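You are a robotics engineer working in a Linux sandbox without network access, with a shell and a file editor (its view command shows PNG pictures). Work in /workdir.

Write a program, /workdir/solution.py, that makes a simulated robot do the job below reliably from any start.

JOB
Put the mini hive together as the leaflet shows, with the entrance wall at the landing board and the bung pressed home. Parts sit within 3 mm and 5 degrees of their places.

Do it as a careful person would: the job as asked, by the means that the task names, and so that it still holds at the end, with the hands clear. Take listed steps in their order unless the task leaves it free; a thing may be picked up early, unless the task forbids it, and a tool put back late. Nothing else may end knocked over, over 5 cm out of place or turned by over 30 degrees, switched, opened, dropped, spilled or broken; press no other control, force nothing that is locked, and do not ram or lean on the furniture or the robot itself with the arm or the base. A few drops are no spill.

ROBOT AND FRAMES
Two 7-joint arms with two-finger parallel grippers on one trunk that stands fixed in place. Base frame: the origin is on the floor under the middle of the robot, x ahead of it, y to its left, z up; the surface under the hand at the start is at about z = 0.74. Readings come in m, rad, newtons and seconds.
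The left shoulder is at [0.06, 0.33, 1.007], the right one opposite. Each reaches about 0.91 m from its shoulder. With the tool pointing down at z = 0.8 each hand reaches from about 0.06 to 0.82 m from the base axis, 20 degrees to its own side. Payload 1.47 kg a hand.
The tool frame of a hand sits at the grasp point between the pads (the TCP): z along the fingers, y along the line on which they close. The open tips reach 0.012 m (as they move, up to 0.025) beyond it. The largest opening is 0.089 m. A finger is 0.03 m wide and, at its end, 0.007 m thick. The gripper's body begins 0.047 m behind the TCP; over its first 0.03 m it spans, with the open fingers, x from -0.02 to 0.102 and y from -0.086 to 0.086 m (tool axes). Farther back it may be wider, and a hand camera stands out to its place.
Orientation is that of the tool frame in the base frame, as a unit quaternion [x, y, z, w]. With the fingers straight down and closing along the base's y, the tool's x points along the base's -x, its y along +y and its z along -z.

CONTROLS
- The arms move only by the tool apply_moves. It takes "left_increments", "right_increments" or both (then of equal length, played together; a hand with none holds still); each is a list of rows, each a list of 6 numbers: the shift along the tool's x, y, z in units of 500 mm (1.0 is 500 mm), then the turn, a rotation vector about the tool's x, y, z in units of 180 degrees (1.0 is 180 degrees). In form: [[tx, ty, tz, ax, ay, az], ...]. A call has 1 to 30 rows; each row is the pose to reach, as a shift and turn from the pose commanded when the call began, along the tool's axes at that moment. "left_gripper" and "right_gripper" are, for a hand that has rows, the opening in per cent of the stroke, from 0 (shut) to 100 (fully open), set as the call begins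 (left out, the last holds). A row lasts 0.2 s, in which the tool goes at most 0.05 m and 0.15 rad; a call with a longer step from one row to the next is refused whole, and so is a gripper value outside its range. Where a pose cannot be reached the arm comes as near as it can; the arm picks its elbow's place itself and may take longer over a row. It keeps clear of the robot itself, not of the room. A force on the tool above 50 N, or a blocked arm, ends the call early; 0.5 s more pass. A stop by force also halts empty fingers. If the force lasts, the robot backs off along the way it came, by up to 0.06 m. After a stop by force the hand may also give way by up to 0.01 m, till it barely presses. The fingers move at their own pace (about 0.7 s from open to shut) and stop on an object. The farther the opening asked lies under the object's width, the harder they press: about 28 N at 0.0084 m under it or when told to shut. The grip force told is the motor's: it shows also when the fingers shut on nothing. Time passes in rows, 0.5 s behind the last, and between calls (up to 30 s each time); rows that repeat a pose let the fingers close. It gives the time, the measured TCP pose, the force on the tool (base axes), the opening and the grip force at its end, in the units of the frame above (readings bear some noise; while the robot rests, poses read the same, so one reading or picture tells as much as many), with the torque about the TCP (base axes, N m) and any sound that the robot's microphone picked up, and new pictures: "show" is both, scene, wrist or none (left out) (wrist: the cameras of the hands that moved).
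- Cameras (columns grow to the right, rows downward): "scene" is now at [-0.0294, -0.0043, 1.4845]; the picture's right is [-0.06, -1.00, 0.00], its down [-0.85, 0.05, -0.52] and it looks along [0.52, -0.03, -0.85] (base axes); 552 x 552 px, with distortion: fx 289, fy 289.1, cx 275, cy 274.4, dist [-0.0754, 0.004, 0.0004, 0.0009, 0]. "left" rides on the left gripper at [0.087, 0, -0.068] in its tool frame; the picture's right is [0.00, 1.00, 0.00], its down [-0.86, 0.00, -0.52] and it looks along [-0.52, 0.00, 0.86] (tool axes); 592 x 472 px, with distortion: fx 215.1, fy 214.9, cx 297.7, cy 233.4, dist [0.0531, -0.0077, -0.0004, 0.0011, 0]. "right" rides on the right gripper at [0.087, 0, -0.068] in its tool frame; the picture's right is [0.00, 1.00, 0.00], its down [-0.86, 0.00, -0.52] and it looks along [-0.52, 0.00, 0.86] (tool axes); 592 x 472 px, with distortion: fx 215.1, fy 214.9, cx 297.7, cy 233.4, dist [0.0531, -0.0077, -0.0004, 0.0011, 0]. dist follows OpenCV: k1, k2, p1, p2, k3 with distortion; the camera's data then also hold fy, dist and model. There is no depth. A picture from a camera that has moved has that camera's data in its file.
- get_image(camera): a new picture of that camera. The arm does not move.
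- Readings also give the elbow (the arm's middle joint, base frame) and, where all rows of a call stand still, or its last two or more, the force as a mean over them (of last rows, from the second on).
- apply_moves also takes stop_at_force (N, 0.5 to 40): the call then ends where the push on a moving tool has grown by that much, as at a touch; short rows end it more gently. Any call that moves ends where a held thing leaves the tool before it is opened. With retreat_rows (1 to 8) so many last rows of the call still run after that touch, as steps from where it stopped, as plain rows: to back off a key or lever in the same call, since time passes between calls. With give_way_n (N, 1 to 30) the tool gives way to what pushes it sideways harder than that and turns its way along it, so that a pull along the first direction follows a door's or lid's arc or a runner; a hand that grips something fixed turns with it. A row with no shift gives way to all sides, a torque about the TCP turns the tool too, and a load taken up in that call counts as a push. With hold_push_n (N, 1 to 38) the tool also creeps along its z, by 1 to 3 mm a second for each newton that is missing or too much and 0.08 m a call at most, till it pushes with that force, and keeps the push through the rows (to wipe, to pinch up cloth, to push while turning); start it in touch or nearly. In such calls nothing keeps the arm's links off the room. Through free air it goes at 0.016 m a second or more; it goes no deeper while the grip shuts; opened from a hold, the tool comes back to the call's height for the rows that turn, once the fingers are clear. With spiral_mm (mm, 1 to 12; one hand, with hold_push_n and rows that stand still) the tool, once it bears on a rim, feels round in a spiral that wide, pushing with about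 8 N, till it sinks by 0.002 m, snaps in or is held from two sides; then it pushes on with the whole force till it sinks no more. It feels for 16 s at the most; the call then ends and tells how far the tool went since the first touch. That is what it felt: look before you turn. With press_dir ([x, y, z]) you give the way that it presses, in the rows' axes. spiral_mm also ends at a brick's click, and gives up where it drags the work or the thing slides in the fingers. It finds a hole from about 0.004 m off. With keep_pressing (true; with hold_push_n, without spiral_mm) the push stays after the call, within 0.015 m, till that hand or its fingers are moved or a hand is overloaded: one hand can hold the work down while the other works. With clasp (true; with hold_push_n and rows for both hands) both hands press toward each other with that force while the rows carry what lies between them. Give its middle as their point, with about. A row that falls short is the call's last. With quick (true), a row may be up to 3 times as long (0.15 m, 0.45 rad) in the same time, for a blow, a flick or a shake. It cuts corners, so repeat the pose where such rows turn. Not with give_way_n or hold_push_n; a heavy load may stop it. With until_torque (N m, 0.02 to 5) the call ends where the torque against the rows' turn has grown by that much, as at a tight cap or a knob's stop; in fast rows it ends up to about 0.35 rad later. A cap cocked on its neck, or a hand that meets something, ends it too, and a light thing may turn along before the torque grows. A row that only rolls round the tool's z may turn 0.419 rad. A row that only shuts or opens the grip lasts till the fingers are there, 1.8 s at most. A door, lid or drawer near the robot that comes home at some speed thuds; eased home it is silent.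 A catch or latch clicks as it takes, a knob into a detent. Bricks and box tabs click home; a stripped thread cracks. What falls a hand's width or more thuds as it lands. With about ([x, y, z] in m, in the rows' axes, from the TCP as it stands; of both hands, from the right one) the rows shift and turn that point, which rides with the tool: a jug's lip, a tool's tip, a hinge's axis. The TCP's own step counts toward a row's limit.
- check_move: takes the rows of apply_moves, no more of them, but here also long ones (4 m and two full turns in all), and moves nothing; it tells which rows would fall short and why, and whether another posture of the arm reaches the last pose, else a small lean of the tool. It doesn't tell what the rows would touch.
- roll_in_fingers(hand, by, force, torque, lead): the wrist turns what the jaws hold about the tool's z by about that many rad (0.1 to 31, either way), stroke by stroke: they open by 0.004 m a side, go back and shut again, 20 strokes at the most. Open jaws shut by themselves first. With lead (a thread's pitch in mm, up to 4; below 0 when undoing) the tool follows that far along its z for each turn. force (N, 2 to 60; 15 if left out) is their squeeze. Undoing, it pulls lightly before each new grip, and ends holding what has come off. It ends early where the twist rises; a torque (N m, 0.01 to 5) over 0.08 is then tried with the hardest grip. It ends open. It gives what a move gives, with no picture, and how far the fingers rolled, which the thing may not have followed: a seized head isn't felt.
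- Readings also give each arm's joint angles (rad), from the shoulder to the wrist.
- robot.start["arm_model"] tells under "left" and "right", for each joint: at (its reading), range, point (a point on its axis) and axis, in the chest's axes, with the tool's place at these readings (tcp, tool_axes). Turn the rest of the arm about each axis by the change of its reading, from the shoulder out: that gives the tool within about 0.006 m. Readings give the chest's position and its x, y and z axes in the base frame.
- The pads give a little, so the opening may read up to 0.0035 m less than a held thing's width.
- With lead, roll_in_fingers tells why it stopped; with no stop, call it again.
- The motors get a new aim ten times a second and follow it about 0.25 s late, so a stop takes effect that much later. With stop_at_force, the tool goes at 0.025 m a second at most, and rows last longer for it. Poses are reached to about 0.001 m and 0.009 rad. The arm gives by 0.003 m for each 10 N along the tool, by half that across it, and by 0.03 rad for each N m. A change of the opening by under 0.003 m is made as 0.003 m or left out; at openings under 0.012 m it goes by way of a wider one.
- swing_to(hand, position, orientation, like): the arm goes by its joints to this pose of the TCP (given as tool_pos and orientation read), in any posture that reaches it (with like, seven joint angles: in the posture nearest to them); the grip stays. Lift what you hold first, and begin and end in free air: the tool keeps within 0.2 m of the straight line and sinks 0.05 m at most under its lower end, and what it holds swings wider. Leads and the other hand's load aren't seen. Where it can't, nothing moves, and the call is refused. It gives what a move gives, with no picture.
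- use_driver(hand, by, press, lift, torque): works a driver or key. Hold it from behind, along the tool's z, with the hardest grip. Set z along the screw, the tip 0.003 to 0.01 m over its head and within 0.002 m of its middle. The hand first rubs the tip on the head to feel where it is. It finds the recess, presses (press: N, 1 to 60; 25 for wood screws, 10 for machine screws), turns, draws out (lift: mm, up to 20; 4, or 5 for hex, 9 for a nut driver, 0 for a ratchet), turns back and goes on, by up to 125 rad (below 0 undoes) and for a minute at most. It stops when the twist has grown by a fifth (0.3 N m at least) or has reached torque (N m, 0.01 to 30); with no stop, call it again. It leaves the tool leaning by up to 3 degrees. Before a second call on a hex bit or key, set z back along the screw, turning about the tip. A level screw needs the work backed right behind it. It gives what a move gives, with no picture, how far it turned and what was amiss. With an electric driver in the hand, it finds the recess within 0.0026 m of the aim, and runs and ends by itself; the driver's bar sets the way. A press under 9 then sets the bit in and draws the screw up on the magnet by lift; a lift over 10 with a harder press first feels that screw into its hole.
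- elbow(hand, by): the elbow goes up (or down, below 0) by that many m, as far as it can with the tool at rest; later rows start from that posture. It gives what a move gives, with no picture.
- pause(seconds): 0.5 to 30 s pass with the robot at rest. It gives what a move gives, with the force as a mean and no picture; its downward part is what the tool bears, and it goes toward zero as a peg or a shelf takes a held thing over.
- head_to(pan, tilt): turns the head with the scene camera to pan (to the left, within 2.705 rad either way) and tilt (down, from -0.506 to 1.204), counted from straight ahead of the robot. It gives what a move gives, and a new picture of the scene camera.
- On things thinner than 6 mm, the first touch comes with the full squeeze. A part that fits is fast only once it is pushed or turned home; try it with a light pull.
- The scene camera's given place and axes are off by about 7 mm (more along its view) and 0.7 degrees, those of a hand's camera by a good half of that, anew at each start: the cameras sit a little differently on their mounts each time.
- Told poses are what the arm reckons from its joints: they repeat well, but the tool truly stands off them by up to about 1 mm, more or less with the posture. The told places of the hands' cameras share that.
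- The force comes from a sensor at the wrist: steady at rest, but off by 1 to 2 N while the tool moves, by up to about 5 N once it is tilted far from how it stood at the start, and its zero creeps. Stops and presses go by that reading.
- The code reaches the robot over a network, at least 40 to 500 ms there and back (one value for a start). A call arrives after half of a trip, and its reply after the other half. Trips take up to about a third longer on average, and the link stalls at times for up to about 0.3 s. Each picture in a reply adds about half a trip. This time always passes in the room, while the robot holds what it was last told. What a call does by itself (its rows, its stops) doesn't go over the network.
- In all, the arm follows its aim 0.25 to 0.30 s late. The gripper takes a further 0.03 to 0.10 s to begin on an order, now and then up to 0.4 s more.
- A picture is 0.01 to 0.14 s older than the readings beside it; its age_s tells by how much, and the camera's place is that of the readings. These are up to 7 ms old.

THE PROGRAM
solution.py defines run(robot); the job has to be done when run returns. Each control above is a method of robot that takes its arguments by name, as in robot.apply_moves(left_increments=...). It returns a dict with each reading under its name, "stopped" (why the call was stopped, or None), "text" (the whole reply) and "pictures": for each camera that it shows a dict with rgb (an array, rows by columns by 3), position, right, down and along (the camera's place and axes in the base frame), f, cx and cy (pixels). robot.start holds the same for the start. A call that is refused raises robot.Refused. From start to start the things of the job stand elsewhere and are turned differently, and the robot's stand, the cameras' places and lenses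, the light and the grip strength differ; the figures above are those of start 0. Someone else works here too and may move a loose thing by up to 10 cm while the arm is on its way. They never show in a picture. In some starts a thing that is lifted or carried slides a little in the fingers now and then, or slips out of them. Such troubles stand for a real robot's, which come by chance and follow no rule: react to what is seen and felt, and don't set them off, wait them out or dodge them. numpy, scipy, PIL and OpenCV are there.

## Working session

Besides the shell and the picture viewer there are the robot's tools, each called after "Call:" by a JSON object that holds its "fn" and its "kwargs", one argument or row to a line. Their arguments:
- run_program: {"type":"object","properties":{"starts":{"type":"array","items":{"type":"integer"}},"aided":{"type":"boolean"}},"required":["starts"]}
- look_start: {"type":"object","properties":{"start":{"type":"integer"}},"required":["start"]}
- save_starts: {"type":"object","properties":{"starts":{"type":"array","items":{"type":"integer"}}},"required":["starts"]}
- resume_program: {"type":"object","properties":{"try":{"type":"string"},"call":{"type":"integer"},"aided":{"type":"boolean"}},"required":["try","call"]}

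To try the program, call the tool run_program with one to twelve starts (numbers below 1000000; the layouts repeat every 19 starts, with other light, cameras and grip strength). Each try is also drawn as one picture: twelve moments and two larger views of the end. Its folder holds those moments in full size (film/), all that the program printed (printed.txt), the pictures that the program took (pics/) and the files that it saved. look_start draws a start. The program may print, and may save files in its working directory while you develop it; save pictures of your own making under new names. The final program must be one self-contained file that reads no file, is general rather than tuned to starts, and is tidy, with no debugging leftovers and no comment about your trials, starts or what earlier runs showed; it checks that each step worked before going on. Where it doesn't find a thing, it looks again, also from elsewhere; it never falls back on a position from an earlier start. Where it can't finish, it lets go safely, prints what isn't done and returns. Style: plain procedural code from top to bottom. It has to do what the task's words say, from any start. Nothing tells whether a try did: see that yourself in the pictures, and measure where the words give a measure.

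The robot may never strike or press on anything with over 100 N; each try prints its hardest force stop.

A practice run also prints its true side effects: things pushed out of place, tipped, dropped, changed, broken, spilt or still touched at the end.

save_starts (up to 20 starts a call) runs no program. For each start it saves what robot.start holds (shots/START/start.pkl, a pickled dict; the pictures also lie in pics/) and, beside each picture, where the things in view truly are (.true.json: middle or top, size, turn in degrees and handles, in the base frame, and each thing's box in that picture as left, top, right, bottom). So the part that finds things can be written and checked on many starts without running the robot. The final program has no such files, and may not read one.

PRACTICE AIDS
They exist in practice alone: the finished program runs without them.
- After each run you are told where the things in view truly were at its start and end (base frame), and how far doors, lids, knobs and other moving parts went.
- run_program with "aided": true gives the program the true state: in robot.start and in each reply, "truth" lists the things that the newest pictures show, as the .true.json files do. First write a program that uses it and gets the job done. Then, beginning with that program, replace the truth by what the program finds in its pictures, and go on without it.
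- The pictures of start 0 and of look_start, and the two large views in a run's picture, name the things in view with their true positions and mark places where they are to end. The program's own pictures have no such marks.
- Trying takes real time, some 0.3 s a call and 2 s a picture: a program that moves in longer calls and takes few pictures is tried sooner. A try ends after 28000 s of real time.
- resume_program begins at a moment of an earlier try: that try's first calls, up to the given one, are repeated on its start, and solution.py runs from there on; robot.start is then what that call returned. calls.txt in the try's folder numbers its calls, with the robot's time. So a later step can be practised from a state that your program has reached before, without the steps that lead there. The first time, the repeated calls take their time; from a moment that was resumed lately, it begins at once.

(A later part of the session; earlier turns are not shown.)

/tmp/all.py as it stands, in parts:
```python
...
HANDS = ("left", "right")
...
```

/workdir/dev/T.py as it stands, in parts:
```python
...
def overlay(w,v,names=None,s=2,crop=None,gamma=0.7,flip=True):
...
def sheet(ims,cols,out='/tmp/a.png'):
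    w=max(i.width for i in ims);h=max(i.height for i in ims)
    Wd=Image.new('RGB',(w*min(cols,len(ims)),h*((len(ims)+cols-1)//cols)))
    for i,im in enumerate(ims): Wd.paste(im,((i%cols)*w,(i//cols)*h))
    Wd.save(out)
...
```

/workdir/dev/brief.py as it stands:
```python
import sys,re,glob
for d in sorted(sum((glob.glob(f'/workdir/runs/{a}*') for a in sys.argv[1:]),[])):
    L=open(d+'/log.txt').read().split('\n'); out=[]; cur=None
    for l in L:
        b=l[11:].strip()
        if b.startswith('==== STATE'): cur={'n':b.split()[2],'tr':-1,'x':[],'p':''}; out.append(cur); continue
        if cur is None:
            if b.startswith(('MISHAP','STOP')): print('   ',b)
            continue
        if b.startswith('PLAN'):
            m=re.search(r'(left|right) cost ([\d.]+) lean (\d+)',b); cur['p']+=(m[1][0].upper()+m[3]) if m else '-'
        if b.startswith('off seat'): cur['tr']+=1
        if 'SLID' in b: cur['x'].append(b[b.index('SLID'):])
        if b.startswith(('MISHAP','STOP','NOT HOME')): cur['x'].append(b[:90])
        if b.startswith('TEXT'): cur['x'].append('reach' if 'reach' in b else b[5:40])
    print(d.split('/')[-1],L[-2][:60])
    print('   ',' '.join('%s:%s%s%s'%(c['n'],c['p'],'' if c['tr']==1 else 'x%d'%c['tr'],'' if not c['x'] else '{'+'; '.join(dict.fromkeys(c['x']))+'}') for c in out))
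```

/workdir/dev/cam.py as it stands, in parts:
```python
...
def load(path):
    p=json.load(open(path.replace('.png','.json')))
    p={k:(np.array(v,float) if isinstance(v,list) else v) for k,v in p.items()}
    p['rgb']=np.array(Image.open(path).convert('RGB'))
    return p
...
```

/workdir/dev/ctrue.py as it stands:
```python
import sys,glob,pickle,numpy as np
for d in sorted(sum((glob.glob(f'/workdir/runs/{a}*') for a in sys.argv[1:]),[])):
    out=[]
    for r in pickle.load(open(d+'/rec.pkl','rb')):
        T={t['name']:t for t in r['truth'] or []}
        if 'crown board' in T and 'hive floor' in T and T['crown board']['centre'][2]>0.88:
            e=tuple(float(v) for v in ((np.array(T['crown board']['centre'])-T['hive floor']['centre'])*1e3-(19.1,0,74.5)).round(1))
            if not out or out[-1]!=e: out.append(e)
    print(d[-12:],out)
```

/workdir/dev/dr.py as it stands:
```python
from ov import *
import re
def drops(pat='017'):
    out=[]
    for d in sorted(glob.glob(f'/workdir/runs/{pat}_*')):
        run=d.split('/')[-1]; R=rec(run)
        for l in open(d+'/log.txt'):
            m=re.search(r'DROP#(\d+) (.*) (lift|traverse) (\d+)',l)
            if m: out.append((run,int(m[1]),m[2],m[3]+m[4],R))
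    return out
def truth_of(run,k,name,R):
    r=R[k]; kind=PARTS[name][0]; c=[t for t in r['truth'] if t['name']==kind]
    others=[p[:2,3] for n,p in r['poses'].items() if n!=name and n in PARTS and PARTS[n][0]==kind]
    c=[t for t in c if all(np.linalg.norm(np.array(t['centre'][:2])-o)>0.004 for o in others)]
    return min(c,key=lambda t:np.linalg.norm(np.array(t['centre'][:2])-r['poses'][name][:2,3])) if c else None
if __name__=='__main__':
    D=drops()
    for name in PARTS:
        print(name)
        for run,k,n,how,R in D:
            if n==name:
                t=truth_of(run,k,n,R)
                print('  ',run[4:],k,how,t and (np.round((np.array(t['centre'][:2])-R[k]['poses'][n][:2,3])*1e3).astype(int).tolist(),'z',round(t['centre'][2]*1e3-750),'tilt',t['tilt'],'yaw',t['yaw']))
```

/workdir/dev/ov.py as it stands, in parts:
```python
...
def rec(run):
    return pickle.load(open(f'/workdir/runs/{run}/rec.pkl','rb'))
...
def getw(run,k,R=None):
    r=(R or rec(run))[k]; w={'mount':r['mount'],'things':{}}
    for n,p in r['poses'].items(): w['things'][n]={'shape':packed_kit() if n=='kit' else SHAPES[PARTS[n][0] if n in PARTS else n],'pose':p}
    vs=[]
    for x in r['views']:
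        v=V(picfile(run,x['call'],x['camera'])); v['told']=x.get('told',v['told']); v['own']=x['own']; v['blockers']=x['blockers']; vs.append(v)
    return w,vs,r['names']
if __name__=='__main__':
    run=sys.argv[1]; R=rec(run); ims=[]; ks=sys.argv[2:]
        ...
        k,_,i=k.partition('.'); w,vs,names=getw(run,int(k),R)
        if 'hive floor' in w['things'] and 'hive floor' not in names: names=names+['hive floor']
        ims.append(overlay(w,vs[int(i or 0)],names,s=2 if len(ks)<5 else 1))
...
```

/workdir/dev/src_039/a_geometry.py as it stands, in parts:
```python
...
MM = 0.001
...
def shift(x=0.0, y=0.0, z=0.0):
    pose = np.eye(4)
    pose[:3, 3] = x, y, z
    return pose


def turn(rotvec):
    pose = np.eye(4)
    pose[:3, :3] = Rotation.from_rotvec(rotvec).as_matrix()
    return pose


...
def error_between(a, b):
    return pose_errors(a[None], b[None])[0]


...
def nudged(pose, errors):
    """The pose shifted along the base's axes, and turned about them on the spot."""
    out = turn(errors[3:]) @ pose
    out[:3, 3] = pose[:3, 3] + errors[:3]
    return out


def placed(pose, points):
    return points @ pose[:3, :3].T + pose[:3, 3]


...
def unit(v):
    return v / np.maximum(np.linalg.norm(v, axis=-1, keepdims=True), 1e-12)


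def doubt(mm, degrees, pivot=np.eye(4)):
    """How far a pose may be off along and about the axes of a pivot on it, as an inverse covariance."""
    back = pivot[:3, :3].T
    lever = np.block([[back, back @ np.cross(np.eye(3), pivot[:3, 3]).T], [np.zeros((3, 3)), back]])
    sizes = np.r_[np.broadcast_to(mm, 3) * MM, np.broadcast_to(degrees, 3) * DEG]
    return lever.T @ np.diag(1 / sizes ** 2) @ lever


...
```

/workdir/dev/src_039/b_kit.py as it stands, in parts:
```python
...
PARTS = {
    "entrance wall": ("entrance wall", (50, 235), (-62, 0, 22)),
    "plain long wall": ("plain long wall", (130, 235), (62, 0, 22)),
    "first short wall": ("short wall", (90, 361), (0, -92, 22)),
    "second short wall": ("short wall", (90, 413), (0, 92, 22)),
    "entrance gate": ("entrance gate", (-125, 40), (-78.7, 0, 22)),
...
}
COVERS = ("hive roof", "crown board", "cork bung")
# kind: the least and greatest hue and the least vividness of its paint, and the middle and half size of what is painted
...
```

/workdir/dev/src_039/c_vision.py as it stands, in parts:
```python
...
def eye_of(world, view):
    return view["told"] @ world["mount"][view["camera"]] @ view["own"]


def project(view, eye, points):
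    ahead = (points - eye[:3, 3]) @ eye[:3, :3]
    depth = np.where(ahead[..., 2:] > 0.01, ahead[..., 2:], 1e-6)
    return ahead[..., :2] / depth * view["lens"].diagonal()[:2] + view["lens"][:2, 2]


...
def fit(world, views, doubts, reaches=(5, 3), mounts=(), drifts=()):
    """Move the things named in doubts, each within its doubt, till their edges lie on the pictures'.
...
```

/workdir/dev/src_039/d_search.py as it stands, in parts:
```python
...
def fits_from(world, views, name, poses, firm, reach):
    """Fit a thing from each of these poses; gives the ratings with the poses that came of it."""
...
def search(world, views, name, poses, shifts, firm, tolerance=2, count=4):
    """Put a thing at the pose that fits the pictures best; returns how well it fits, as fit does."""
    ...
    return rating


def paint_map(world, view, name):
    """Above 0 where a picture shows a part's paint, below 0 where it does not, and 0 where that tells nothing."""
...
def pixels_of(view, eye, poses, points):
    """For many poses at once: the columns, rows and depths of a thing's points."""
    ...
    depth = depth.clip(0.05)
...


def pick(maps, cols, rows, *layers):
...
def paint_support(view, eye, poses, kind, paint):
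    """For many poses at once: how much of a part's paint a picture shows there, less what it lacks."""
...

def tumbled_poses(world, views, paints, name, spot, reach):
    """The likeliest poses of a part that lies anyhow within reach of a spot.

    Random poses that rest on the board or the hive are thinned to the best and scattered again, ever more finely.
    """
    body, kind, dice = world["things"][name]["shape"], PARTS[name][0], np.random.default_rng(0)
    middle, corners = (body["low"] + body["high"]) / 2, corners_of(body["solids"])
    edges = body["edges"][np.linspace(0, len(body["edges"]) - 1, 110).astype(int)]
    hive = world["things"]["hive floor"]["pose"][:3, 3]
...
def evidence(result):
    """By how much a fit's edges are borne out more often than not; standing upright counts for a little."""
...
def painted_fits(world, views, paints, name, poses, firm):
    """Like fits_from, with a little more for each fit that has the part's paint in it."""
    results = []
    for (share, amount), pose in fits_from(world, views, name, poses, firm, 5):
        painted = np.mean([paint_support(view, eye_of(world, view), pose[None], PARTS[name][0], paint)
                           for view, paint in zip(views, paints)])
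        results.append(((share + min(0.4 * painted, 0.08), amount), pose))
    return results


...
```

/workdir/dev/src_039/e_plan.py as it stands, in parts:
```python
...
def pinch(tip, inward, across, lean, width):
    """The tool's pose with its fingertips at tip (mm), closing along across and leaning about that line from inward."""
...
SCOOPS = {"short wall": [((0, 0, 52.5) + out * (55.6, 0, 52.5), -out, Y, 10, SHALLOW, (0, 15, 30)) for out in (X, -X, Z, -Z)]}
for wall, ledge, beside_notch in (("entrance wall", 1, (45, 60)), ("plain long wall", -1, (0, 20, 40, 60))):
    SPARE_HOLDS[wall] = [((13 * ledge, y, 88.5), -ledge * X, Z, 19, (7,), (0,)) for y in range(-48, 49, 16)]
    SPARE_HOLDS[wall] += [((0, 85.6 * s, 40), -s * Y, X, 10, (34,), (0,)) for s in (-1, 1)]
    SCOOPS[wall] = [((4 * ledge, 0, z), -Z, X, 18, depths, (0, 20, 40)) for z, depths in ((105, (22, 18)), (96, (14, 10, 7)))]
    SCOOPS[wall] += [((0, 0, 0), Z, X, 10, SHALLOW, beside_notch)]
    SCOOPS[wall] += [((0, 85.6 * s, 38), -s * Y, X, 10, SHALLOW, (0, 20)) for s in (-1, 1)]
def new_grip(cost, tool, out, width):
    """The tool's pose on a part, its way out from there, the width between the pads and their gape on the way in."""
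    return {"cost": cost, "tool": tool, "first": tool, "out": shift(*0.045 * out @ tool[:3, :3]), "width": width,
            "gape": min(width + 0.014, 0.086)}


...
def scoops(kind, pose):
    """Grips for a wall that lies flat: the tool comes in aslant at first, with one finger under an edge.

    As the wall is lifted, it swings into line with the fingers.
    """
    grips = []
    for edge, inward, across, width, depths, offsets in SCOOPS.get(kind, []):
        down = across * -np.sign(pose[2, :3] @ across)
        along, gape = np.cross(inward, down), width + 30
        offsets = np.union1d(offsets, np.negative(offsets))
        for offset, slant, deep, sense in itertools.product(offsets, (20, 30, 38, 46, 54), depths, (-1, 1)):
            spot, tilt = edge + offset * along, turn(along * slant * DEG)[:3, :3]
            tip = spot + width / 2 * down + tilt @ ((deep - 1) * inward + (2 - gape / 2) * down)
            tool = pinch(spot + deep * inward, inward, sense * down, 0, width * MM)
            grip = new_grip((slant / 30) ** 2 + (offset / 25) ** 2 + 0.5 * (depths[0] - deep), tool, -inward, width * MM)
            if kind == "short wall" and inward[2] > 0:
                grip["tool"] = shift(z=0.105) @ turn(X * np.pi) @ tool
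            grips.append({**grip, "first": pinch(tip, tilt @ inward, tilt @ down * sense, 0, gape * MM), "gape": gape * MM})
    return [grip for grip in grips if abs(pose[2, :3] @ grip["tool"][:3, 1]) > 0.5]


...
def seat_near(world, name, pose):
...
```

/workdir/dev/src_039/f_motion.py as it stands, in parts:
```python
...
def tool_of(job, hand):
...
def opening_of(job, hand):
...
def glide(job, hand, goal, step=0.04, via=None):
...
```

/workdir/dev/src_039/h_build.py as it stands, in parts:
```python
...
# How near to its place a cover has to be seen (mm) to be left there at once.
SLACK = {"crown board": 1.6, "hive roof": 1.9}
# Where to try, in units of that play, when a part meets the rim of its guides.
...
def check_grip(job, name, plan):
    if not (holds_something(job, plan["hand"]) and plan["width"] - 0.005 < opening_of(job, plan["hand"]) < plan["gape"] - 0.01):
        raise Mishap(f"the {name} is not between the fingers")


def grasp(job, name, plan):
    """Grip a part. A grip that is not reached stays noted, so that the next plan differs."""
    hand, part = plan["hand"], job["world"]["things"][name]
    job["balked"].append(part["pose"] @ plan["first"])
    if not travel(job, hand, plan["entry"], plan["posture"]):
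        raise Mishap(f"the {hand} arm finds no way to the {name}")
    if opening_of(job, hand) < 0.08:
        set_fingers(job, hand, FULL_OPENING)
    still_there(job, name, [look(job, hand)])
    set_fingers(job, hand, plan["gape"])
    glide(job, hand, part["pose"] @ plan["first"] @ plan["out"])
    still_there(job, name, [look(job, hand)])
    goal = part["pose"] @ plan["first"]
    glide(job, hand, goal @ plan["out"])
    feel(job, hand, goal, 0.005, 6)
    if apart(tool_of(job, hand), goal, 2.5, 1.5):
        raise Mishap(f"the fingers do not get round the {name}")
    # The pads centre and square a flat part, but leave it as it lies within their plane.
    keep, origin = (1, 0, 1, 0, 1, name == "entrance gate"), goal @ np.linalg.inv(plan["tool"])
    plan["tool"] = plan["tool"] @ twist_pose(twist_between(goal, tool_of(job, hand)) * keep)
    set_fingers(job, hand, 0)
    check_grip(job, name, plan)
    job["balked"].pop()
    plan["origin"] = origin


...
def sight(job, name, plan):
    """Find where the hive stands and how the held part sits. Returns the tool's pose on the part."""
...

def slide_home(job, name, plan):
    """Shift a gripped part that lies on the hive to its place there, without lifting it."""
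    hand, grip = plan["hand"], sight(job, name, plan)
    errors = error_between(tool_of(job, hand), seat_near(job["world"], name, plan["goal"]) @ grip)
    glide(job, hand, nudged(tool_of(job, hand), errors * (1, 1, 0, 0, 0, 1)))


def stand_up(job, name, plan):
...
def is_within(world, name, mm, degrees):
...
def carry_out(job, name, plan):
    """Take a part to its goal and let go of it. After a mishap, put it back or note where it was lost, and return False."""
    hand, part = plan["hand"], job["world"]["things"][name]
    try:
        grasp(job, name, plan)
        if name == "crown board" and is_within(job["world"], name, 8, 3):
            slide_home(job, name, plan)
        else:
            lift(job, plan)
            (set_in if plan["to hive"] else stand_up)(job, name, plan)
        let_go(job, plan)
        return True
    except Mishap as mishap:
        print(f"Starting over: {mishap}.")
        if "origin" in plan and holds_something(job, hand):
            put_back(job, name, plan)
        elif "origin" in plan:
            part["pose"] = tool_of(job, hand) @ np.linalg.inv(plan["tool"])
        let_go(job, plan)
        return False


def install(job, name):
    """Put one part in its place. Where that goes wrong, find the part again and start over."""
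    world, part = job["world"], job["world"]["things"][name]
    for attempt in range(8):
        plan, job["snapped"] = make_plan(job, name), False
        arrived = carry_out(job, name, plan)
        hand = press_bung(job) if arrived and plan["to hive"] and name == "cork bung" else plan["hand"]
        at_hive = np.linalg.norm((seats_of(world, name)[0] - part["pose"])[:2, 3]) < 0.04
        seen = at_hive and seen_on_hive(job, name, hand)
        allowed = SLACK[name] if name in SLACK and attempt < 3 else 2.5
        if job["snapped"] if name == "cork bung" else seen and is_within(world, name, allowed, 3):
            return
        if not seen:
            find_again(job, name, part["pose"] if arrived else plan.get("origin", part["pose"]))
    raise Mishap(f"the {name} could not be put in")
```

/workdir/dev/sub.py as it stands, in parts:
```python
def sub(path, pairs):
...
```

```bash
cd /workdir; cp dev/solution_028_clean.py solution.py; python3 dev/brief.py 039 | sed -E 's/STOP apply_moves stopped in row [0-9]+ \((left|right) hand\): the held thing left the tool[^;]*; the command[a-z]*/SLIPOUT/g; s/MISHAP the (left|right) hand was stopped in row[^}]*the c?//g; s/SLID \[[^]]*\]/slid/g; s/\{heard: snap\}//'; python3 dev/acc.py 039 | head -12; python3 dev/ctrue.py 039 | sed 's/, 0.5)/)/g'
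```

```text
039_start119  515   816 real 1179 s, cpu 77 s
    0:L12 1:L43 2:L34 3:L12x2 4:L22 5:L12 6:L12 7:L24 8:L24 9:L34 10:R0 11:R0 10:L12L12L12x2 12:R0
039_start120  463   670 real 1044 s, cpu 74 s
    0:L12x3 1:L24 2:L34 3:L0 4:L22 5:L0 6:L12 7:L12 8:L24 9:L34 10:R0 11:R14{heard: snap; NOT HOME cork bung [1.4 0.1 11.2 | -0.83 -0.73 -0.05]} 12:R0
039_start121  285   841 real 1253 s, cpu 325 s
    0:L24 1:L43-R14-R14---R0R28L43L28---R12R29L43L29R12R29---R0R29L43L29---R0R29L43L29---R12R29L43L29R12R29---R0R29L43L29x-1{SLIPOUT; heard: thud; plain long wall could not be put in}
039_start122  450   844 real 1203 s, cpu 74 s
    0:L0 1:L24{slid} 2:L34 3:L0 4:L22 5:L0{slid} 6:L12 7:L12 8:L12 9:L24{slid} 10:R0R0{SLIPOUT; tool; the; slid} 11:R0 12:R0
039_start123  470   719 real 1076 s, cpu 75 s
    0:L12 1:L34 2:L43 3:L12 4:L22x2 5:L12 6:L12 7:L24{slid} 8:L34{slid} 9:L43 10:R0R0{SLIPOUT; heard: thud; tool; the} 11:R22 12:R0
039_start124  451   682 real 1042 s, cpu 75 s
    0:L24 1:L51R34 2:-R34 3:L24 4:L22 5:L24 6:L34 7:L43{slid} 8:L43R0 9:L58R0 10:R0 11:R14 12:R0
039_start125  534   916 real 1329 s, cpu 123 s
    0:L0 1:L24{slid} 2:L34{slid} 3:L0x4 4:L22---R34R12----L34L1R34x3{SLIPOUT; ; NOT HOME entrance gate [-13.2 0.3 36.3 | 0.25 0.03 -0.25]} 5:L0 6:L12 7:L12 8:L12 9:L24 10:R0{slid} 11:R0 12:R0
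039_start126  473   803 real 1151 s, cpu 74 s
    0:L12x2 1:L34 2:L43R12 3:L12 4:L22 5:L12 6:L12 7:L24 8:L34 9:L43 10:R0 11:R0 12:R12R0{SLIPOUT; tool; the}
039_start127  514   719 real 1124 s, cpu 76 s
    0:L0{slid} 1:L24 2:L43 3:L0x2{slid} 4:L22x2{slid} 5:L0 6:L0 7:L12 8:L24 9:L34 10:R0R0L0L0x4 11:R28 12:R0
039_start128  521   806 real 1191 s, cpu 82 s
    0:L24 1:--L58 2:L43 3:L12 4:L22x3 5:L24 6:L24 7:L34 8:L34 9:L43L43R12{MISHAP the frame feeder is not where it was} 10:R1L24R0x3{NOT HOME crown board [1.0 2.5 0.1 | 0.14 -0.16 -0.56]} 11:R14 12:R12
039_start129  609   998 real 1478 s, cpu 184 s
    0:L0 1:L24L24{SLIPOUT; } 2:L34{slid} 3:L0---R0R53L0L53L0x3{SLIPOUT; heard: thud; } 4:L22x2 5:L0 6:L12{slid} 7:L12 8:L24---R12R5L24x3{SLIPOUT; heard: thud; } 9:L24 10:R12 11:R0 12:R0
039_start130  462   688 real 1051 s, cpu 75 s
    0:L12 1:L34 2:L43 3:L12 4:L22x2 5:L12 6:L12 7:L24 8:L24 9:L34 10:R0R0R0x3 11:R8 12:R0
039_start119 13 board[-0.1  2.   0.5] bung[-0.1  2.   0.5] roof[-0.1  1.   0. ] worst 2.2
039_start120 13 board[-0.1  1.   0.5] bung[-0.1  1.   0.5] roof[-1.1  1.   0. ] worst 2.3
039_start121 1  worst 0.9
039_start122 13 board[0.9 0.  0.5] bung[0.9 0.  0.5] roof[-1.1 -1.   0. ] worst 1.6
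039_start123 13 board[-0.1  0.   0.5] bung[-0.1  0.   0.5] roof[-0.1  0.   0. ] worst 1.6
039_start124 13 board[-0.1  0.   0.5] bung[-0.1  0.   0.5] roof[-1.1  0.   0. ] worst 1.4
039_start125 13 board[-0.1  1.   0.5] bung[-0.1  1.   0.5] roof[-0.1  0.   0. ] worst 1.1
039_start126 13 board[0.9 0.  0.5] bung[0.9 0.  0.5] roof[-0.1  1.   0. ] worst 2.2
039_start127 13 board[-2.1  0.   0.5] bung[-2.1  0.   0.5] roof[-1.1  0.   0. ] worst 2.2
039_start128 13 board[0.9 0.  0.5] bung[0.9 0.  0.5] roof[-0.1  0.   0. ] worst 2.2
039_start129 13 board[-0.1  0.   0.5] bung[-0.1  0.   0.5] roof[-0.1  0.   0. ] worst 1.5
039_start130 13 board[0.9 1.  0.5] bung[0.9 1.  0.5] roof[-1.1  0.   0. ] worst 1.4
039_start119 [(-0.1, 0.0, 21.5), (0.9, 0.0, 7.5), (0.9, 0.0), (1.9, 0.0), (-0.1, 2.0), (0.9, 2.0), (-0.1, 2.0)]
039_start120 [(-0.1, 0.0, 19.5), (-0.1, 1.0, 6.5), (0.9, 1.0), (-0.1, 1.0)]
039_start121 []
039_start122 [(-1.1, -1.0, 16.5), (-1.1, 0.0, 5.5), (-0.1, 0.0), (0.9, 0.0)]
039_start123 [(1.9, 0.0, 20.5), (0.9, 0.0, 6.5), (0.9, 0.0), (-0.1, 0.0)]
039_start124 [(0.9, 0.0, 21.5), (0.9, -1.0, 5.5), (0.9, 0.0), (-0.1, 0.0)]
039_start125 [(0.9, 0.0, 14.5), (0.9, 0.0, 6.5), (0.9, 0.0), (-0.1, 1.0)]
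039_start126 [(1.9, -2.0, 21.5), (0.9, 0.0, 7.5), (0.9, 0.0)]
039_start127 [(-0.1, -2.0, 20.5), (-0.1, 0.0, 6.5), (0.9, 0.0), (0.9, 2.0), (0.9, 1.0), (-0.1, 2.0), (-1.1, 0.0), (-2.1, 0.0)]
039_start128 [(0.9, -1.0, 19.5), (-0.1, -1.0, 6.5), (0.9, 1.0), (-2.1, -2.0), (-2.1, -1.0), (-0.1, 0.0), (0.9, 0.0)]
039_start129 [(-0.1, 0.0, 20.5), (-0.1, 0.0, 5.5), (-0.1, 0.0)]
039_start130 [(-0.1, 0.0, 21.5), (1.9, 0.0, 7.5), (1.9, -1.0), (1.9, 0.0), (0.9, 0.0), (0.9, 1.0)]
```

```bash
cd /workdir; for s in 119 127 128 130; do echo "== $s"; awk '/STATE 10 /{f=1} /STATE 12 /{exit} f' runs/039_start$s/log.txt | grep -E "PLAN crown|off seat|HOME crown|crown after|fingers 0.0 -> 1[34]" | cut -c12-112 | sed 's/   */ /g; s/crown board//; s/ cost [0-9.]*//; s/ | [-0-9.]* [-0-9.]* / y/' | tr '\n' ';' | sed 's/PLAN/\nPLAN/g'; echo; done
```

```text
== 119

PLAN  right lean 0 x [ 1. -0. -0.] tcp [ 0. 49. 35.]; fingers 0.0 -> 13.9 F [-0.3, 0.5, 0.0]; off seat [0.5 0.7 20.1 y0.12] ; off seat [0.1 0.2 6.0 y0.12] ;HOME  [-1.1 0.8 -0.1 y0.06]; off seat [0.6 -1.7 41.1 y-0.12] ; off seat [0.3 0.1 11.3 y-0.45] ; crown after press [-2.1 -0.5 -0.3 y0.18];
PLAN  left lean 12 x [1. 0. 0.2] tcp [ 5. -49. 38.]; fingers 0.0 -> 13.9 F [0.2, -0.5, -0.7]; off seat [-0.8 1.6 -1.1 y-0.02] ;HOME  [-0.5 -1.8 0.4 y-0.39];
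PLAN  left lean 12 x [ 1. -0. 0.2] tcp [ 5. -49. 38.]; fingers 0.0 -> 13.9 F [0.1, -0.9, -0.5]; off seat [0.1 -0.5 -0.8 y-0.38] ;HOME  [-1.1 -1.7 0.5 y0.21];
PLAN  left lean 12 x [1. 0. 0.2] tcp [ 5. -49. 38.]; fingers 0.0 -> 13.9 F [0.0, -0.4, -0.4]; off seat [-0.9 0.1 -0.1 y0.31] ;HOME  [-0.1 -1.4 0.7 y0.23];
== 127

PLAN  right lean 0 x [1. 0. 0.] tcp [ 0. 49. 35.]; fingers 0.0 -> 14.1 F [-0.2, 0.6, 0.0]; off seat [0.4 1.8 19.8 y-0.05] ; off seat [0.7 0.1 6.0 y-0.14] ;HOME  [-1.6 0.2 0.1 y-0.12];
PLAN  right lean 0 x [ 1. -0. -0.] tcp [ 0. -49. 35.]; fingers 0.0 -> 14.1 F [-0.9, 0.0, 0.5]; off seat [-0.8 0.8 -0.5 y-0.38] ;HOME  [-1.2 -1.5 0.2 y0.21];
PLAN  left lean 0 x [-1. -0. 0.] tcp [ 0. -49. 35.]; fingers 0.0 -> 14.1 F [0.0, -0.1, -0.1]; off seat [-1.4 -0.4 0.0 y0.05] ;HOME  [-0.1 -1.7 0.1 y0.18];
PLAN  left lean 0 x [-1. -0. 0.] tcp [ 0. -49. 35.]; fingers 0.0 -> 14.1 F [-0.1, -0.1, -0.5]; off seat [-0.4 -1.6 -0.1 y0.12] ;HOME  [0.4 -0.3 0.2 y0.42]; off seat [-0.0 0.2 40.5 y0.43] ; off seat [-0.1 0.5 11.7 y-0.02] ; crown after press [1.4 -0.1 0.2 y0.25];
== 128

PLAN  right lean 1 x [ 1. -0. -0.] tcp [ 0. 49. 35.]; fingers 0.0 -> 14.0 F [0.0, -0.4, 0.1]; off seat [-0.4 1.1 18.4 y0.10] ; off seat [0.0 0.9 5.7 y0.06] ;HOME  [-1.8 -0.5 -0.1 y0.04];
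PLAN  left lean 24 x [0.9 0. 0.4] tcp [ 10. -49. 39.]; fingers 0.0 -> 14.0 F [0.5, 0.2, 0.0]; off seat [-2.5 -3.1 -0.9 y0.09] ;NOT HOME  [1.0 2.5 0.1 y-0.56];
PLAN  right lean 0 x [ 1. -0. -0.] tcp [ 0. 49. 35.]; fingers 0.0 -> 14.0 F [0.4, -0.2, 0.0]; off seat [2.1 1.7 1.0 y-0.40] ;HOME  [-1.2 0.1 0.3 y-0.38]; off seat [0.3 0.3 39.4 y-0.52] ; off seat [-0.2 -0.2 12.2 y-0.26] ; crown after press [-1.6 0.1 0.2 y-0.22];
== 130

PLAN  right lean 0 x [ 1. -0. -0.] tcp [ 0. -49. 35.]; fingers 0.0 -> 14.1 F [0.2, -0.2, 0.2]; off seat [-0.5 -0.1 21.1 y-0.09] ; off seat [0.7 -0.1 6.4 y-0.02] ;HOME  [1.5 -0.8 0.3 y-0.13];
PLAN  right lean 0 x [ 1. -0. -0.] tcp [ 0. 49. 35.]; fingers 0.0 -> 14.1 F [0.3, 0.6, 0.1]; off seat [0.6 -0.3 0.1 y0.00] ;HOME  [1.5 -0.7 0.3 y-0.10];
PLAN  right lean 0 x [ 1. -0. -0.] tcp [ 0. 49. 35.]; fingers 0.0 -> 14.1 F [-0.1, 0.0, 0.2]; off seat [0.6 0.1 0.6 y-0.00] ;HOME  [0.6 -0.3 0.4 y-0.13]; off seat [0.7 0.9 38.6 y-0.16] ; off seat [-1.5 0.1 12.0 y0.04] ; crown after press [0.9 1.1 0.3 y-0.13];
```

```bash
cd /workdir/dev; export OMP_NUM_THREADS=1 OPENBLAS_NUM_THREADS=1; cat > cb.py <<'E'
from ov import *
import re,os
def cases():
    out=[]
    for d in sorted(glob.glob('/workdir/runs/03[49]*')):
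        run=d.split('/')[-1]; R=rec(run); last=None
        for l in open(d+'/log.txt'):
            m=re.search(r'fit#(\d+) crown board',l)
            if m: last=int(m[1])
            if ('HOME crown board' in l or 'crown after' in l):
                T={t['name']:t for t in R[last]['truth'] or []}
                if 'crown board' in T and 'hive floor' in T and abs(T['crown board']['centre'][2]-0.888)<0.002:
                    e=(np.array(T['crown board']['centre'])-T['hive floor']['centre'])*1e3-(19.1,0,74.5)
                    w,vs,_=getw(run,last,R); out.append((run,last,w,vs,e[:2]))
    return out
def off(w): return (w['things']['crown board']['pose']-w['things']['hive floor']['pose']@shift(z=0.127))[:3,3]*1e3
def report(label,C,f):
    E=[];H=[]
    for run,k,w0,vs,e in C:
        w={'mount':w0['mount'],'things':{n:dict(t) for n,t in w0['things'].items()}}
        f(w,[dict(v) for v in vs]); E.append(off(w)-np.r_[e,0]); H.append(vs[0]['camera'])
    E=np.array(E);H=np.array(H)
    print('%-22s'%label,*['%s n%d mean %s sd %s'%(h,(H==h).sum(),E[H==h].mean(0),E[H==h].std(0)) for h in HANDS],flush=True)
if __name__=='__main__':
    C=cases(); pickle.dump(C,open('/tmp/cb.pkl','wb'))
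    report('as run',C,lambda w,vs:0)
    def seat(w): w['things']['crown board']['pose']=seat_near(w,'crown board',w['things']['crown board']['pose'])
    def flat(w,vs): seat(w); fit(w,vs,{'crown board':doubt((2,2,0.05),(0.01,0.01,0.7))})
    report('flat',C,flat)
    report('flat, own view',C,lambda w,vs:flat(w,vs[:1]))
    report('flat, watcher',C,lambda w,vs:flat(w,vs[-1:]))
E
timeout 560 python3 cb.py
```

```text
as run                 left n6 mean [ 0.51 -0.27  0.33] sd [0.36 0.31 0.21] right n51 mean [ 0.4  -0.15  0.07] sd [0.46 0.47 0.23]
flat                   left n6 mean [ 0.71 -0.42  0.06] sd [0.29 0.31 0.03] right n51 mean [ 0.54 -0.2   0.02] sd [0.45 0.48 0.03]
flat, own view         left n6 mean [ 0.66 -0.83 -0.04] sd [0.32 0.45 0.02] right n51 mean [ 0.48  0.   -0.03] sd [0.47 0.47 0.01]
flat, watcher          left n6 mean [0.94 0.6  0.  ] sd [0.29 0.3  0.  ] right n51 mean [ 0.96 -0.94 -0.  ] sd [0.41 0.53 0.01]
```

```bash
cd /workdir; python3 - <<'E'
import sys; sys.path.insert(0,'dev')
from sub import sub
sub('src/h_build.py',[
('''def slide_home(job, name, plan):
    """Shift a gripped part that lies on the hive to its place there, without lifting it."""
    hand, grip = plan["hand"], sight(job, name, plan)
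    errors = error_between(tool_of(job, hand), seat_near(job["world"], name, plan["goal"]) @ grip)
    glide(job, hand, nudged(tool_of(job, hand), errors * (1, 1, 0, 0, 0, 1)))
''','''def slide_home(job, name, plan):
    """Grip a part that was just seen a little off its place on the hive, and shift it by that much without lifting it."""
    seen = job["world"]["things"][name]["pose"]
    errors = error_between(seen, seat_near(job["world"], name, seen)) * (1, 1, 0, 0, 0, 1)
    grasp(job, name, plan)
    glide(job, plan["hand"], nudged(plan["origin"], errors) @ plan["tool"])
'''),
('''        grasp(job, name, plan)
        if name == "crown board" and is_within(job["world"], name, 8, 3):
            slide_home(job, name, plan)
        else:
''','''        if name == "crown board" and is_within(job["world"], name, 8, 3):
            slide_home(job, name, plan)
        else:
            grasp(job, name, plan)
'''),
('"crown board": 1.6','"crown board": 1.8'),
('attempt < 3 else 2.5','attempt < 5 else 2.5'),
])
E
awk '/STATE 1 /{f=1} f' runs/039_start121/log.txt | grep -v "  own \|hive floor\|WATCH\|None\|swing\|PLAN\|fingers 0.0 -> 0.0 F \[[-0-9]" | cut -c1-165 | sed 's/plain long wall/W/g; s/   */ /g' | head -60
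```

```text
 50 100 ==== STATE 1 W
 54 107 fit#27 W q0.98 n94 [-0.5 -0.3 -0.1 | 0.00 0.01 -0.06]
 55 109 fingers 32.0 -> 32.4 F [0.0, 0.4, 0.0]
 57 110 fit#28 W q0.97 n146 [-0.2 0.2 0.2 | 0.00 0.01 0.03]
 59 115 lower free left -0.4 step 5 F [0.2, 0.4, 0.2] M [-0.01, 0.02, 0.01]
 60 116 fingers 0.0 -> 18.0 F [0.1, 0.5, 0.3]
 62 120 STOP apply_moves stopped in row 5 (left hand): the held thing left the tool; the commanded pose is now the measured one
 62 120 TEXT heard: thud
 62 120 MISHAP the left hand was stopped in row 5 (left hand): the held thing left the tool; the commanded pose is now the measured one
 63 121 fingers 22.5 -> 22.9 F [0.0, 0.4, 0.0]
 72 142 TUMBLED#29 W q0.96 n285 [648.7 59.3 802.8] yaw -180.0 tilt 8.3 20.9s TRUE W [8.7 0.3 0.8] 8
 81 184 fit#30 W q0.72 n90 [0.4 -0.0 -0.0 | -0.47 -0.32 0.05]
 82 186 fingers 32.0 -> 32.0 F [-0.3, -0.3, -0.9]
 84 188 fit#31 W q0.84 n124 [0.3 -0.0 0.2 | -0.11 -0.16 -0.07]
 86 192 lower free left -0.7 step 5 F [-0.7, -0.1, -0.6] M [0.03, -0.11, -0.02]
 87 194 fingers 0.0 -> 18.7 F [-6.9, -2.2, 1.6]
 96 212 search#34 W q0.39 n266 [ 651.1 -197.5 895.7] yaw 0.4 tilt 0.7 0.7s
 96 212 fit#35 W q0.40 n266 [-0.7 1.4 -1.1 | 0.54 0.07 0.07]
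 96 212 MISHAP the W sits askew in the fingers
 99 229 lower TOUCH left 17.1 step 4 F [-0.8, -0.5, -0.4] M [0.07, -0.13, -0.03]
 101 231 lower TOUCH left 17.2 step 4 F [-0.4, -0.3, -0.2] M [0.08, -0.08, -0.01]
 103 234 lower TOUCH left 16.8 step 4 F [-0.8, -0.6, -0.1] M [0.07, -0.09, -0.01]
 105 236 lower TOUCH left 17.4 step 4 F [-0.7, -0.2, -0.4] M [0.0, -0.05, -0.01]
 107 238 lower TOUCH left 17.3 step 4 F [-0.9, -0.4, -0.4] M [0.06, -0.09, -0.01]
 108 239 fingers 22.5 -> 22.0 F [-0.7, -0.1, -0.6]
 119 265 TUMBLED#36 W q0.85 n366 [603.4 56.4 771.9] yaw 2.0 tilt 82.0 23.8s TRUE W [ 0.4 -0.6 -0.1] 83
 125 297 STAND w18 gape 48 slant 54 room 1.5 [80.0 220.0 0.0 | 0.00 0.00 -0.00] lean 0
 126 314 STAND w18 gape 48 slant 54 room 1.5 [100.0 240.0 0.0 | 0.00 0.00 -0.00] lean 0
 129 336 fit#37 W q0.90 n124 [-0.1 -0.3 0.4 | -0.11 -0.96 -0.18]
 130 338 fingers 48.0 -> 48.8 F [-0.5, 0.8, -0.4]
 132 339 fit#38 W q0.95 n182 [0.8 -0.1 0.4 | 0.04 0.10 -0.17]
 134 344 lower free left 0.3 step 5 F [-1.0, 1.0, 2.1] M [-0.1, -0.14, -0.07]
 135 345 fingers 0.0 -> 41.9 F [-8.6, 4.0, 11.2]
 135 345 MISHAP the W is not between the fingers
 136 347 fingers 46.4 -> 46.1 F [-1.6, 0.9, -0.7]
 146 370 TUMBLED#39 W q0.91 n367 [603.6 55.6 771.5] yaw -0.1 tilt 82.8 1.6s TRUE W [-0.4 -0.4 -0.5] 83
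 152 384 STAND w18 gape 48 slant 54 room 1.3 [100.0 220.0 0.0 | 0.00 0.00 -0.00] lean 0
 153 402 STAND w18 gape 48 slant 54 room 1.3 [80.0 220.0 0.0 | 0.00 0.00 -0.00] lean 0
 154 419 STAND w18 gape 48 slant 54 room 1.3 [100.0 220.0 0.0 | 0.00 0.00 -0.00] lean 0
 158 443 fit#40 W q0.92 n136 [-0.5 -0.6 -0.4 | -0.17 -0.01 0.27]
 159 445 fingers 48.0 -> 48.8 F [0.3, 0.4, -0.8]
 161 446 fit#41 W q0.96 n186 [-0.5 0.3 -0.1 | -0.09 0.22 -0.11]
 163 450 lower free left 1.2 step 5 F [0.3, 0.0, 1.7] M [-0.04, -0.02, -0.02]
 164 451 fingers 0.0 -> 41.6 F [-8.5, -3.4, 10.8]
 164 451 MISHAP the W is not between the fingers
 165 453 fingers 46.1 -> 46.8 F [-0.2, 0.2, -0.6]
 177 481 TUMBLED#42 W q0.93 n367 [603.7 56.6 771.3] yaw 0.9 tilt 82.9 2.1s TRUE W [-0.3 -0.4 -0.7] 83
 183 499 STAND w18 gape 48 slant 54 room 0.9 [20.0 220.0 0.0 | 0.00 0.00 -0.00] lean 0
 184 516 STAND w18 gape 48 slant 54 room 0.9 [80.0 240.0 0.0 | 0.00 0.00 -0.00] lean 0
 186 538 fit#43 W q0.87 n133 [-0.3 -0.3 0.1 | 0.00 -0.35 -0.20]
 187 539 fingers 48.0 -> 48.8 F [-0.5, 0.6, -0.3]
 189 542 MISHAP the left arm falls short of its goal
 190 544 fingers 50.9 -> 51.7 F [-0.5, 0.7, 0.6]
 200 558 TUMBLED#44 W q0.88 n357 [603.8 56.6 771.7] yaw 1.8 tilt 82.9 1.6s TRUE W [-0.2 -0.4 -0.3] 83
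 206 572 STAND w18 gape 48 slant 54 room 0.8 [20.0 220.0 0.0 | 0.00 0.00 -0.00] lean 0
 207 584 STAND w18 gape 48 slant 54 room 1.3 [80.0 240.0 0.0 | 0.00 0.00 -0.00] lean 0
 209 598 fit#45 W q0.89 n124 [-0.6 -0.2 0.0 | 0.04 -0.07 -0.18]
 210 600 fingers 48.0 -> 48.8 F [-0.2, 0.9, -0.2]
 212 602 fit#46 W q0.95 n180 [0.1 0.4 0.5 | 0.03 0.07 -0.19]
 214 607 lower free left 0.6 step 5 F [-0.5, 0.8, 1.9] M [0.0, -0.11, -0.06]
```

```bash
cd /workdir/dev; export OMP_NUM_THREADS=1 OPENBLAS_NUM_THREADS=1; cat > /tmp/v3.py <<'E'
import sys; sys.path.insert(0,'/workdir/dev')
from ov import *
run='039_start121'; R=rec(run); n='plain long wall'; ims=[]
for k in (29,39):
    w,vs,_=getw(run,k,R)
    for v in vs:
        c=project(v,eye_of(w,v),placed(w['things'][n]['pose'],np.array([0,0,0.05]))).astype(int)
        ims.append(overlay(w,v,[n],s=2,crop=(c[0]-115,c[1]-95,c[0]+115,c[1]+95)))
sheet(ims,3)
w,vs,_=getw(run,29,R); part=w['things'][n]; body=part['shape']; mid=(body['low']+body['high'])/2
paints=[paint_map(w,v,n) for v in vs]; middle=shift(z=0.0525); p=part['pose']
for r in painted_fits(w,vs,paints,n,[p,p@turn(Z*np.pi)],doubt(5,5,middle)):
    p=r[1]; print('q%.2f n%d ev %.0f'%(*r[0],evidence(r)),(placed(p,mid)*1e3).round(1),'x',p[:3,0],'z',p[:3,2])
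E
python3 /tmp/v3.py
```

```text
q0.96 n285 ev 134 [648.7  59.3 802.8] x [-0.99 -0.   -0.14] z [-0.14  0.    0.99]
q0.85 n364 ev 131 [640.8  59.2 801.8] x [0.99 0.   0.15] z [-0.15  0.    0.99]
```

View /tmp/a.png

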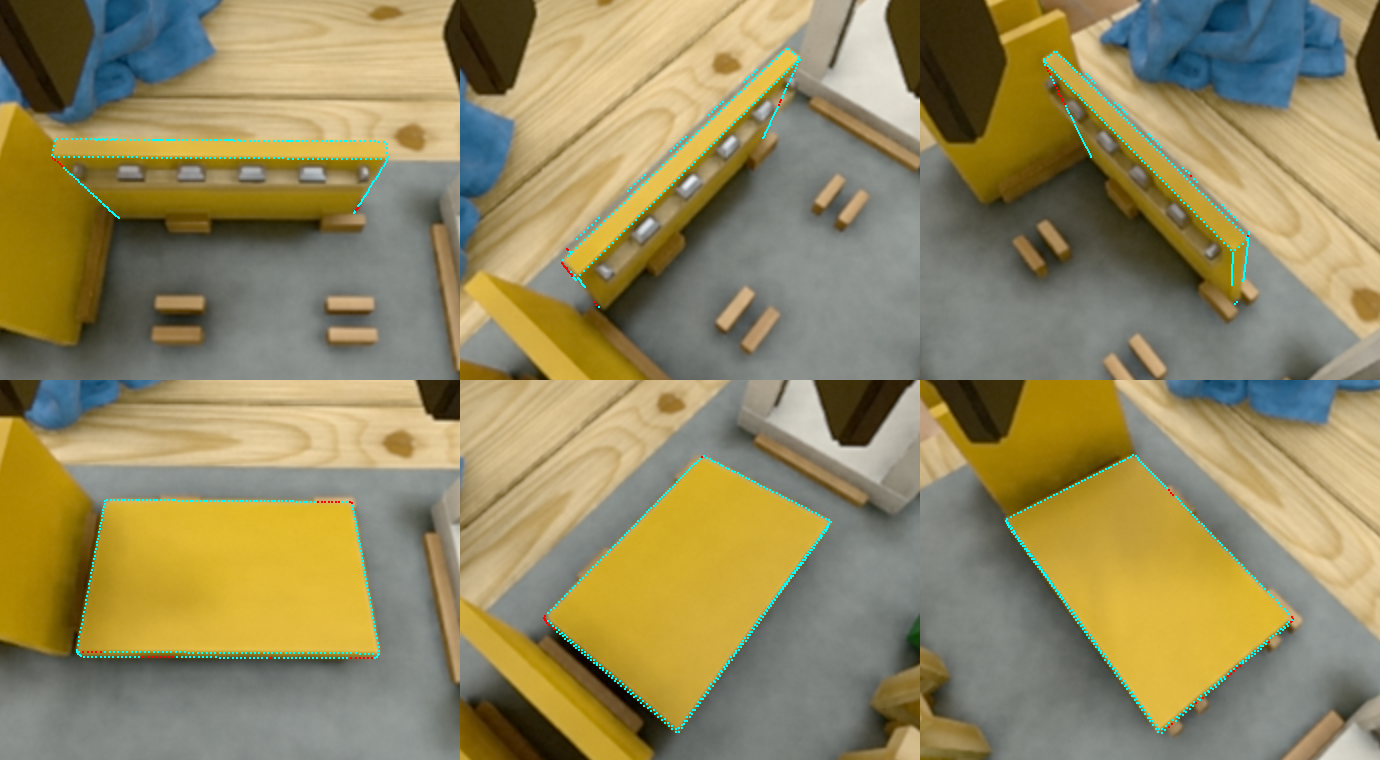

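```bash
cd /workdir; export OMP_NUM_THREADS=1 OPENBLAS_NUM_THREADS=1; python3 - <<'E'
import sys; sys.path.insert(0,'dev')
from sub import sub
sub('src/b_kit.py',[
('''COVERS = (''','''# The side of a long wall's x on which its ledge stands out.
LEDGES = {"entrance wall": 1, "plain long wall": -1}
COVERS = ('''),
])
sub('src/d_search.py',[
('''def tumbled_poses(''','''def ledge_support(view, eye, pose, kind, paint):
    """A long wall's ledge is bare wood: how well a picture bears that out, if the ledge faces it."""
    if kind not in LEDGES or placed(np.linalg.inv(pose), eye[:3, 3])[0] * LEDGES[kind] < 13 * MM:
        return 0.0
    points = np.linspace((13 * LEDGES[kind], -70, 84.5), (13 * LEDGES[kind], 70, 84.5), 15) * MM
    return -pick(paint, *pixels_of(view, eye, pose[None], points)[:2]).mean()


def tumbled_poses('''),
('''    results = []
    for (share, amount), pose in fits_from(world, views, name, poses, firm, 5):
        painted = np.mean([paint_support(view, eye_of(world, view), pose[None], PARTS[name][0], paint)
                           for view, paint in zip(views, paints)])
        results.append(((share + min(0.4 * painted, 0.08), amount), pose))
''','''    kind, results = PARTS[name][0], []
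    for (share, amount), pose in fits_from(world, views, name, poses, firm, 5):
        painted = np.mean([paint_support(view, eye_of(world, view), pose[None], kind, paint) for view, paint in zip(views, paints)])
        bare = np.mean([ledge_support(view, eye_of(world, view), pose, kind, paint) for view, paint in zip(views, paints)])
        results.append(((share + min(0.4 * painted, 0.08) + 0.12 * bare, amount), pose))
'''),
('''that has the part's paint in it."""''','''that has the part's paint where it should be."""'''),
])
sub('src/e_plan.py',[
('''for wall, ledge, beside_notch in (("entrance wall", 1, (45, 60)), ("plain long wall", -1, (0, 20, 40, 60))):
''','''for wall, ledge in LEDGES.items():
'''),
('''SHALLOW, beside_notch)]''','''SHALLOW, (45, 60) if wall == "entrance wall" else (0, 20, 40, 60))]'''),
('''    """The tool's pose on a part, its way out from there, the width between the pads and their gape on the way in."""
    return {"cost": cost, "tool": tool, "first": tool, "out": shift(*0.045 * out @ tool[:3, :3]), "width": width,
            "gape": min(width + 0.014, 0.086)}
''','''    """The tool's pose on a part and its way out from there, the part's width, and the fingers' gape on the way in.

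    "first" is the pose in which the fingers close, and "widest" the most that they may stay open there.
    """
    return {"cost": cost, "tool": tool, "first": tool, "out": shift(*0.045 * out @ tool[:3, :3]), "width": width,
            "gape": min(width + 0.014, 0.086), "widest": width + 0.004}
'''),
('''            grips.append({**grip, "first": pinch(tip, tilt @ inward, tilt @ down * sense, 0, gape * MM), "gape": gape * MM})
''','''            first = pinch(tip, tilt @ inward, tilt @ down * sense, 0, gape * MM)
            grips.append({**grip, "first": first, "gape": gape * MM, "widest": (gape - 2) * MM})
'''),
])
sub('src/h_build.py',[
('''plan["width"] - 0.005 < opening_of(job, plan["hand"]) < plan["gape"] - 0.01):''','''plan["width"] - 0.005 < opening_of(job, plan["hand"]) < plan["widest"]):'''),
])
E
cd dev; python3 /tmp/v3.py; python3 /tmp/v2.py | tail -3; python3 - <<'E' > /tmp/lw.txt
from dr import *
print(' '.join('%s:%d'%(r[9:],k) for r,k,n,_,_ in drops() if n in LEDGES))
E
cat /tmp/lw.txt; timeout 450 python3 tp.py $(cat /tmp/lw.txt) 2>/dev/null | cut -c1-150
```

```text
q0.96 n285 ev 134 [648.7  59.3 802.8] x [-0.99 -0.   -0.14] z [-0.14  0.    0.99]
q0.90 n364 ev 150 [640.8  59.2 801.8] x [0.99 0.   0.15] z [-0.15  0.    0.99]
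q0.86 n303 ev 111 [656.2  51.3 757.4] x [ 0.19 -0.    0.98] z [-0.98 -0.    0.19]
q0.83 n300 ev 99 [654.1  51.4 755.5] x [ 0.27 -0.    0.96] z [ 0.96  0.01 -0.27]
q0.93 n403 ev 174 [656.1  51.3 763.1] x [-0.27  0.   -0.96] z [ 0.96  0.01 -0.27]
0:56 0:59 11:57 11:60 15:56 17:56 17:59 2:56 2:59 4:56 4:59 7:56 7:59 8:56
BAD 4:59 plain long wall q1.01 n216 #0 err [ 9. -0. -0.] tilt 7/8 17s
BAD 7:59 plain long wall q0.97 n295 #0 err [ 9. -1.  2.] tilt 179/0 19s
12 of 14 ok; q: [0.92, 0.94, 0.94, 0.95, 0.95, 0.96, 0.97, 0.98, 0.99, 1.01, 1.02, 1.03] ranks [0, 0, 0, 0, 0, 0, 0, 0, 0, 0, 0, 0]
```

```bash
cd /workdir/dev; export OMP_NUM_THREADS=1 OPENBLAS_NUM_THREADS=1; cat > /tmp/v4.py <<'E'
import sys; sys.path.insert(0,'/workdir/dev')
from dr import *
ims=[]; cases=[(r,k,n,R) for r,k,n,_,R in drops() if n in LEDGES]
def hsv(v,w,pose,x,z):
    P=np.linspace((x,-70,z),(x,70,z),15)*MM; c,r,_=pixels_of(v,eye_of(w,v),pose[None],P)
    im=cv2.cvtColor(cv2.GaussianBlur(v['image']/255,(0,0),0.6),cv2.COLOR_RGB2HSV)
    return np.array([np.median(pick(im[...,i],c,r)) for i in range(3)])
for run,k,n,R in cases:
    w,vs,_=getw(run,k,R); f=f'/workdir/dev/gt/{run}_{k}.pkl'
    try: p=w['things'][n]['pose']=pickle.load(open(f,'rb'))
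    except Exception: continue
    s=LEDGES[n]; o='%s:%d %s'%(run[9:],k,n[:5])
    for v in vs:
        e=placed(np.linalg.inv(p),eye_of(w,v)[:3,3]); 
        if e[0]*s>0.013: o+=' | %.2f a%.0f L%s F%s'%(ledge_support(v,eye_of(w,v),p,n,paint_map(w,v,n)),np.degrees(np.arcsin(abs(unit(e-(0,0,.085))[0]))),hsv(v,w,p,13*s,84.5)[1:],hsv(v,w,p,5*s,40)[1:])
    print(o)
    if '%s:%d'%(run[9:],k) in ('4:59','7:59'):
        for v in vs:
            c=project(v,eye_of(w,v),placed(p,np.array([0,0,0.06]))).astype(int)
            ims.append(overlay(w,v,[n],s=2,crop=(c[0]-115,c[1]-85,c[0]+115,c[1]+85)))
sheet(ims,3)
E
python3 /tmp/v4.py
```

```text
0:56 entra | 0.60 a75 L[0.45 0.58] F[0.89 0.68] | 0.40 a67 L[0.45 0.55] F[0.84 0.65] | 0.60 a66 L[0.56 0.47] F[0.95 0.58]
0:59 plain
11:57 entra | 0.60 a79 L[0.43 0.72] F[0.86 0.77] | 0.56 a66 L[0.44 0.64] F[0.83 0.74] | 0.48 a67 L[0.45 0.58] F[0.87 0.67]
11:60 plain | 0.60 a49 L[0.48 0.69] F[0.89 0.76] | 0.60 a46 L[0.48 0.73] F[0.92 0.78] | 0.60 a46 L[0.5  0.68] F[0.86 0.78]
15:56 entra
17:56 entra
17:59 plain
2:56 entra
2:59 plain | 0.60 a56 L[0.55 0.73] F[0.88 0.82] | 0.60 a46 L[0.52 0.8 ] F[0.91 0.86] | 0.40 a47 L[0.53 0.75] F[0.9  0.81]
4:56 entra
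4:59 plain | -1.00 a31 L[0.87 0.37] F[0.99 0.35] | -1.00 a43 L[0.83 0.39] F[0.99 0.43] | -0.89 a24 L[0.88 0.36] F[0.99 0.31]
7:56 entra
7:59 plain | -1.00 a35 L[0.85 0.39] F[1.   0.34] | -0.72 a22 L[0.84 0.36] F[1.  0.3] | -0.93 a24 L[0.88 0.38] F[0.99 0.35]
8:56 entra
```

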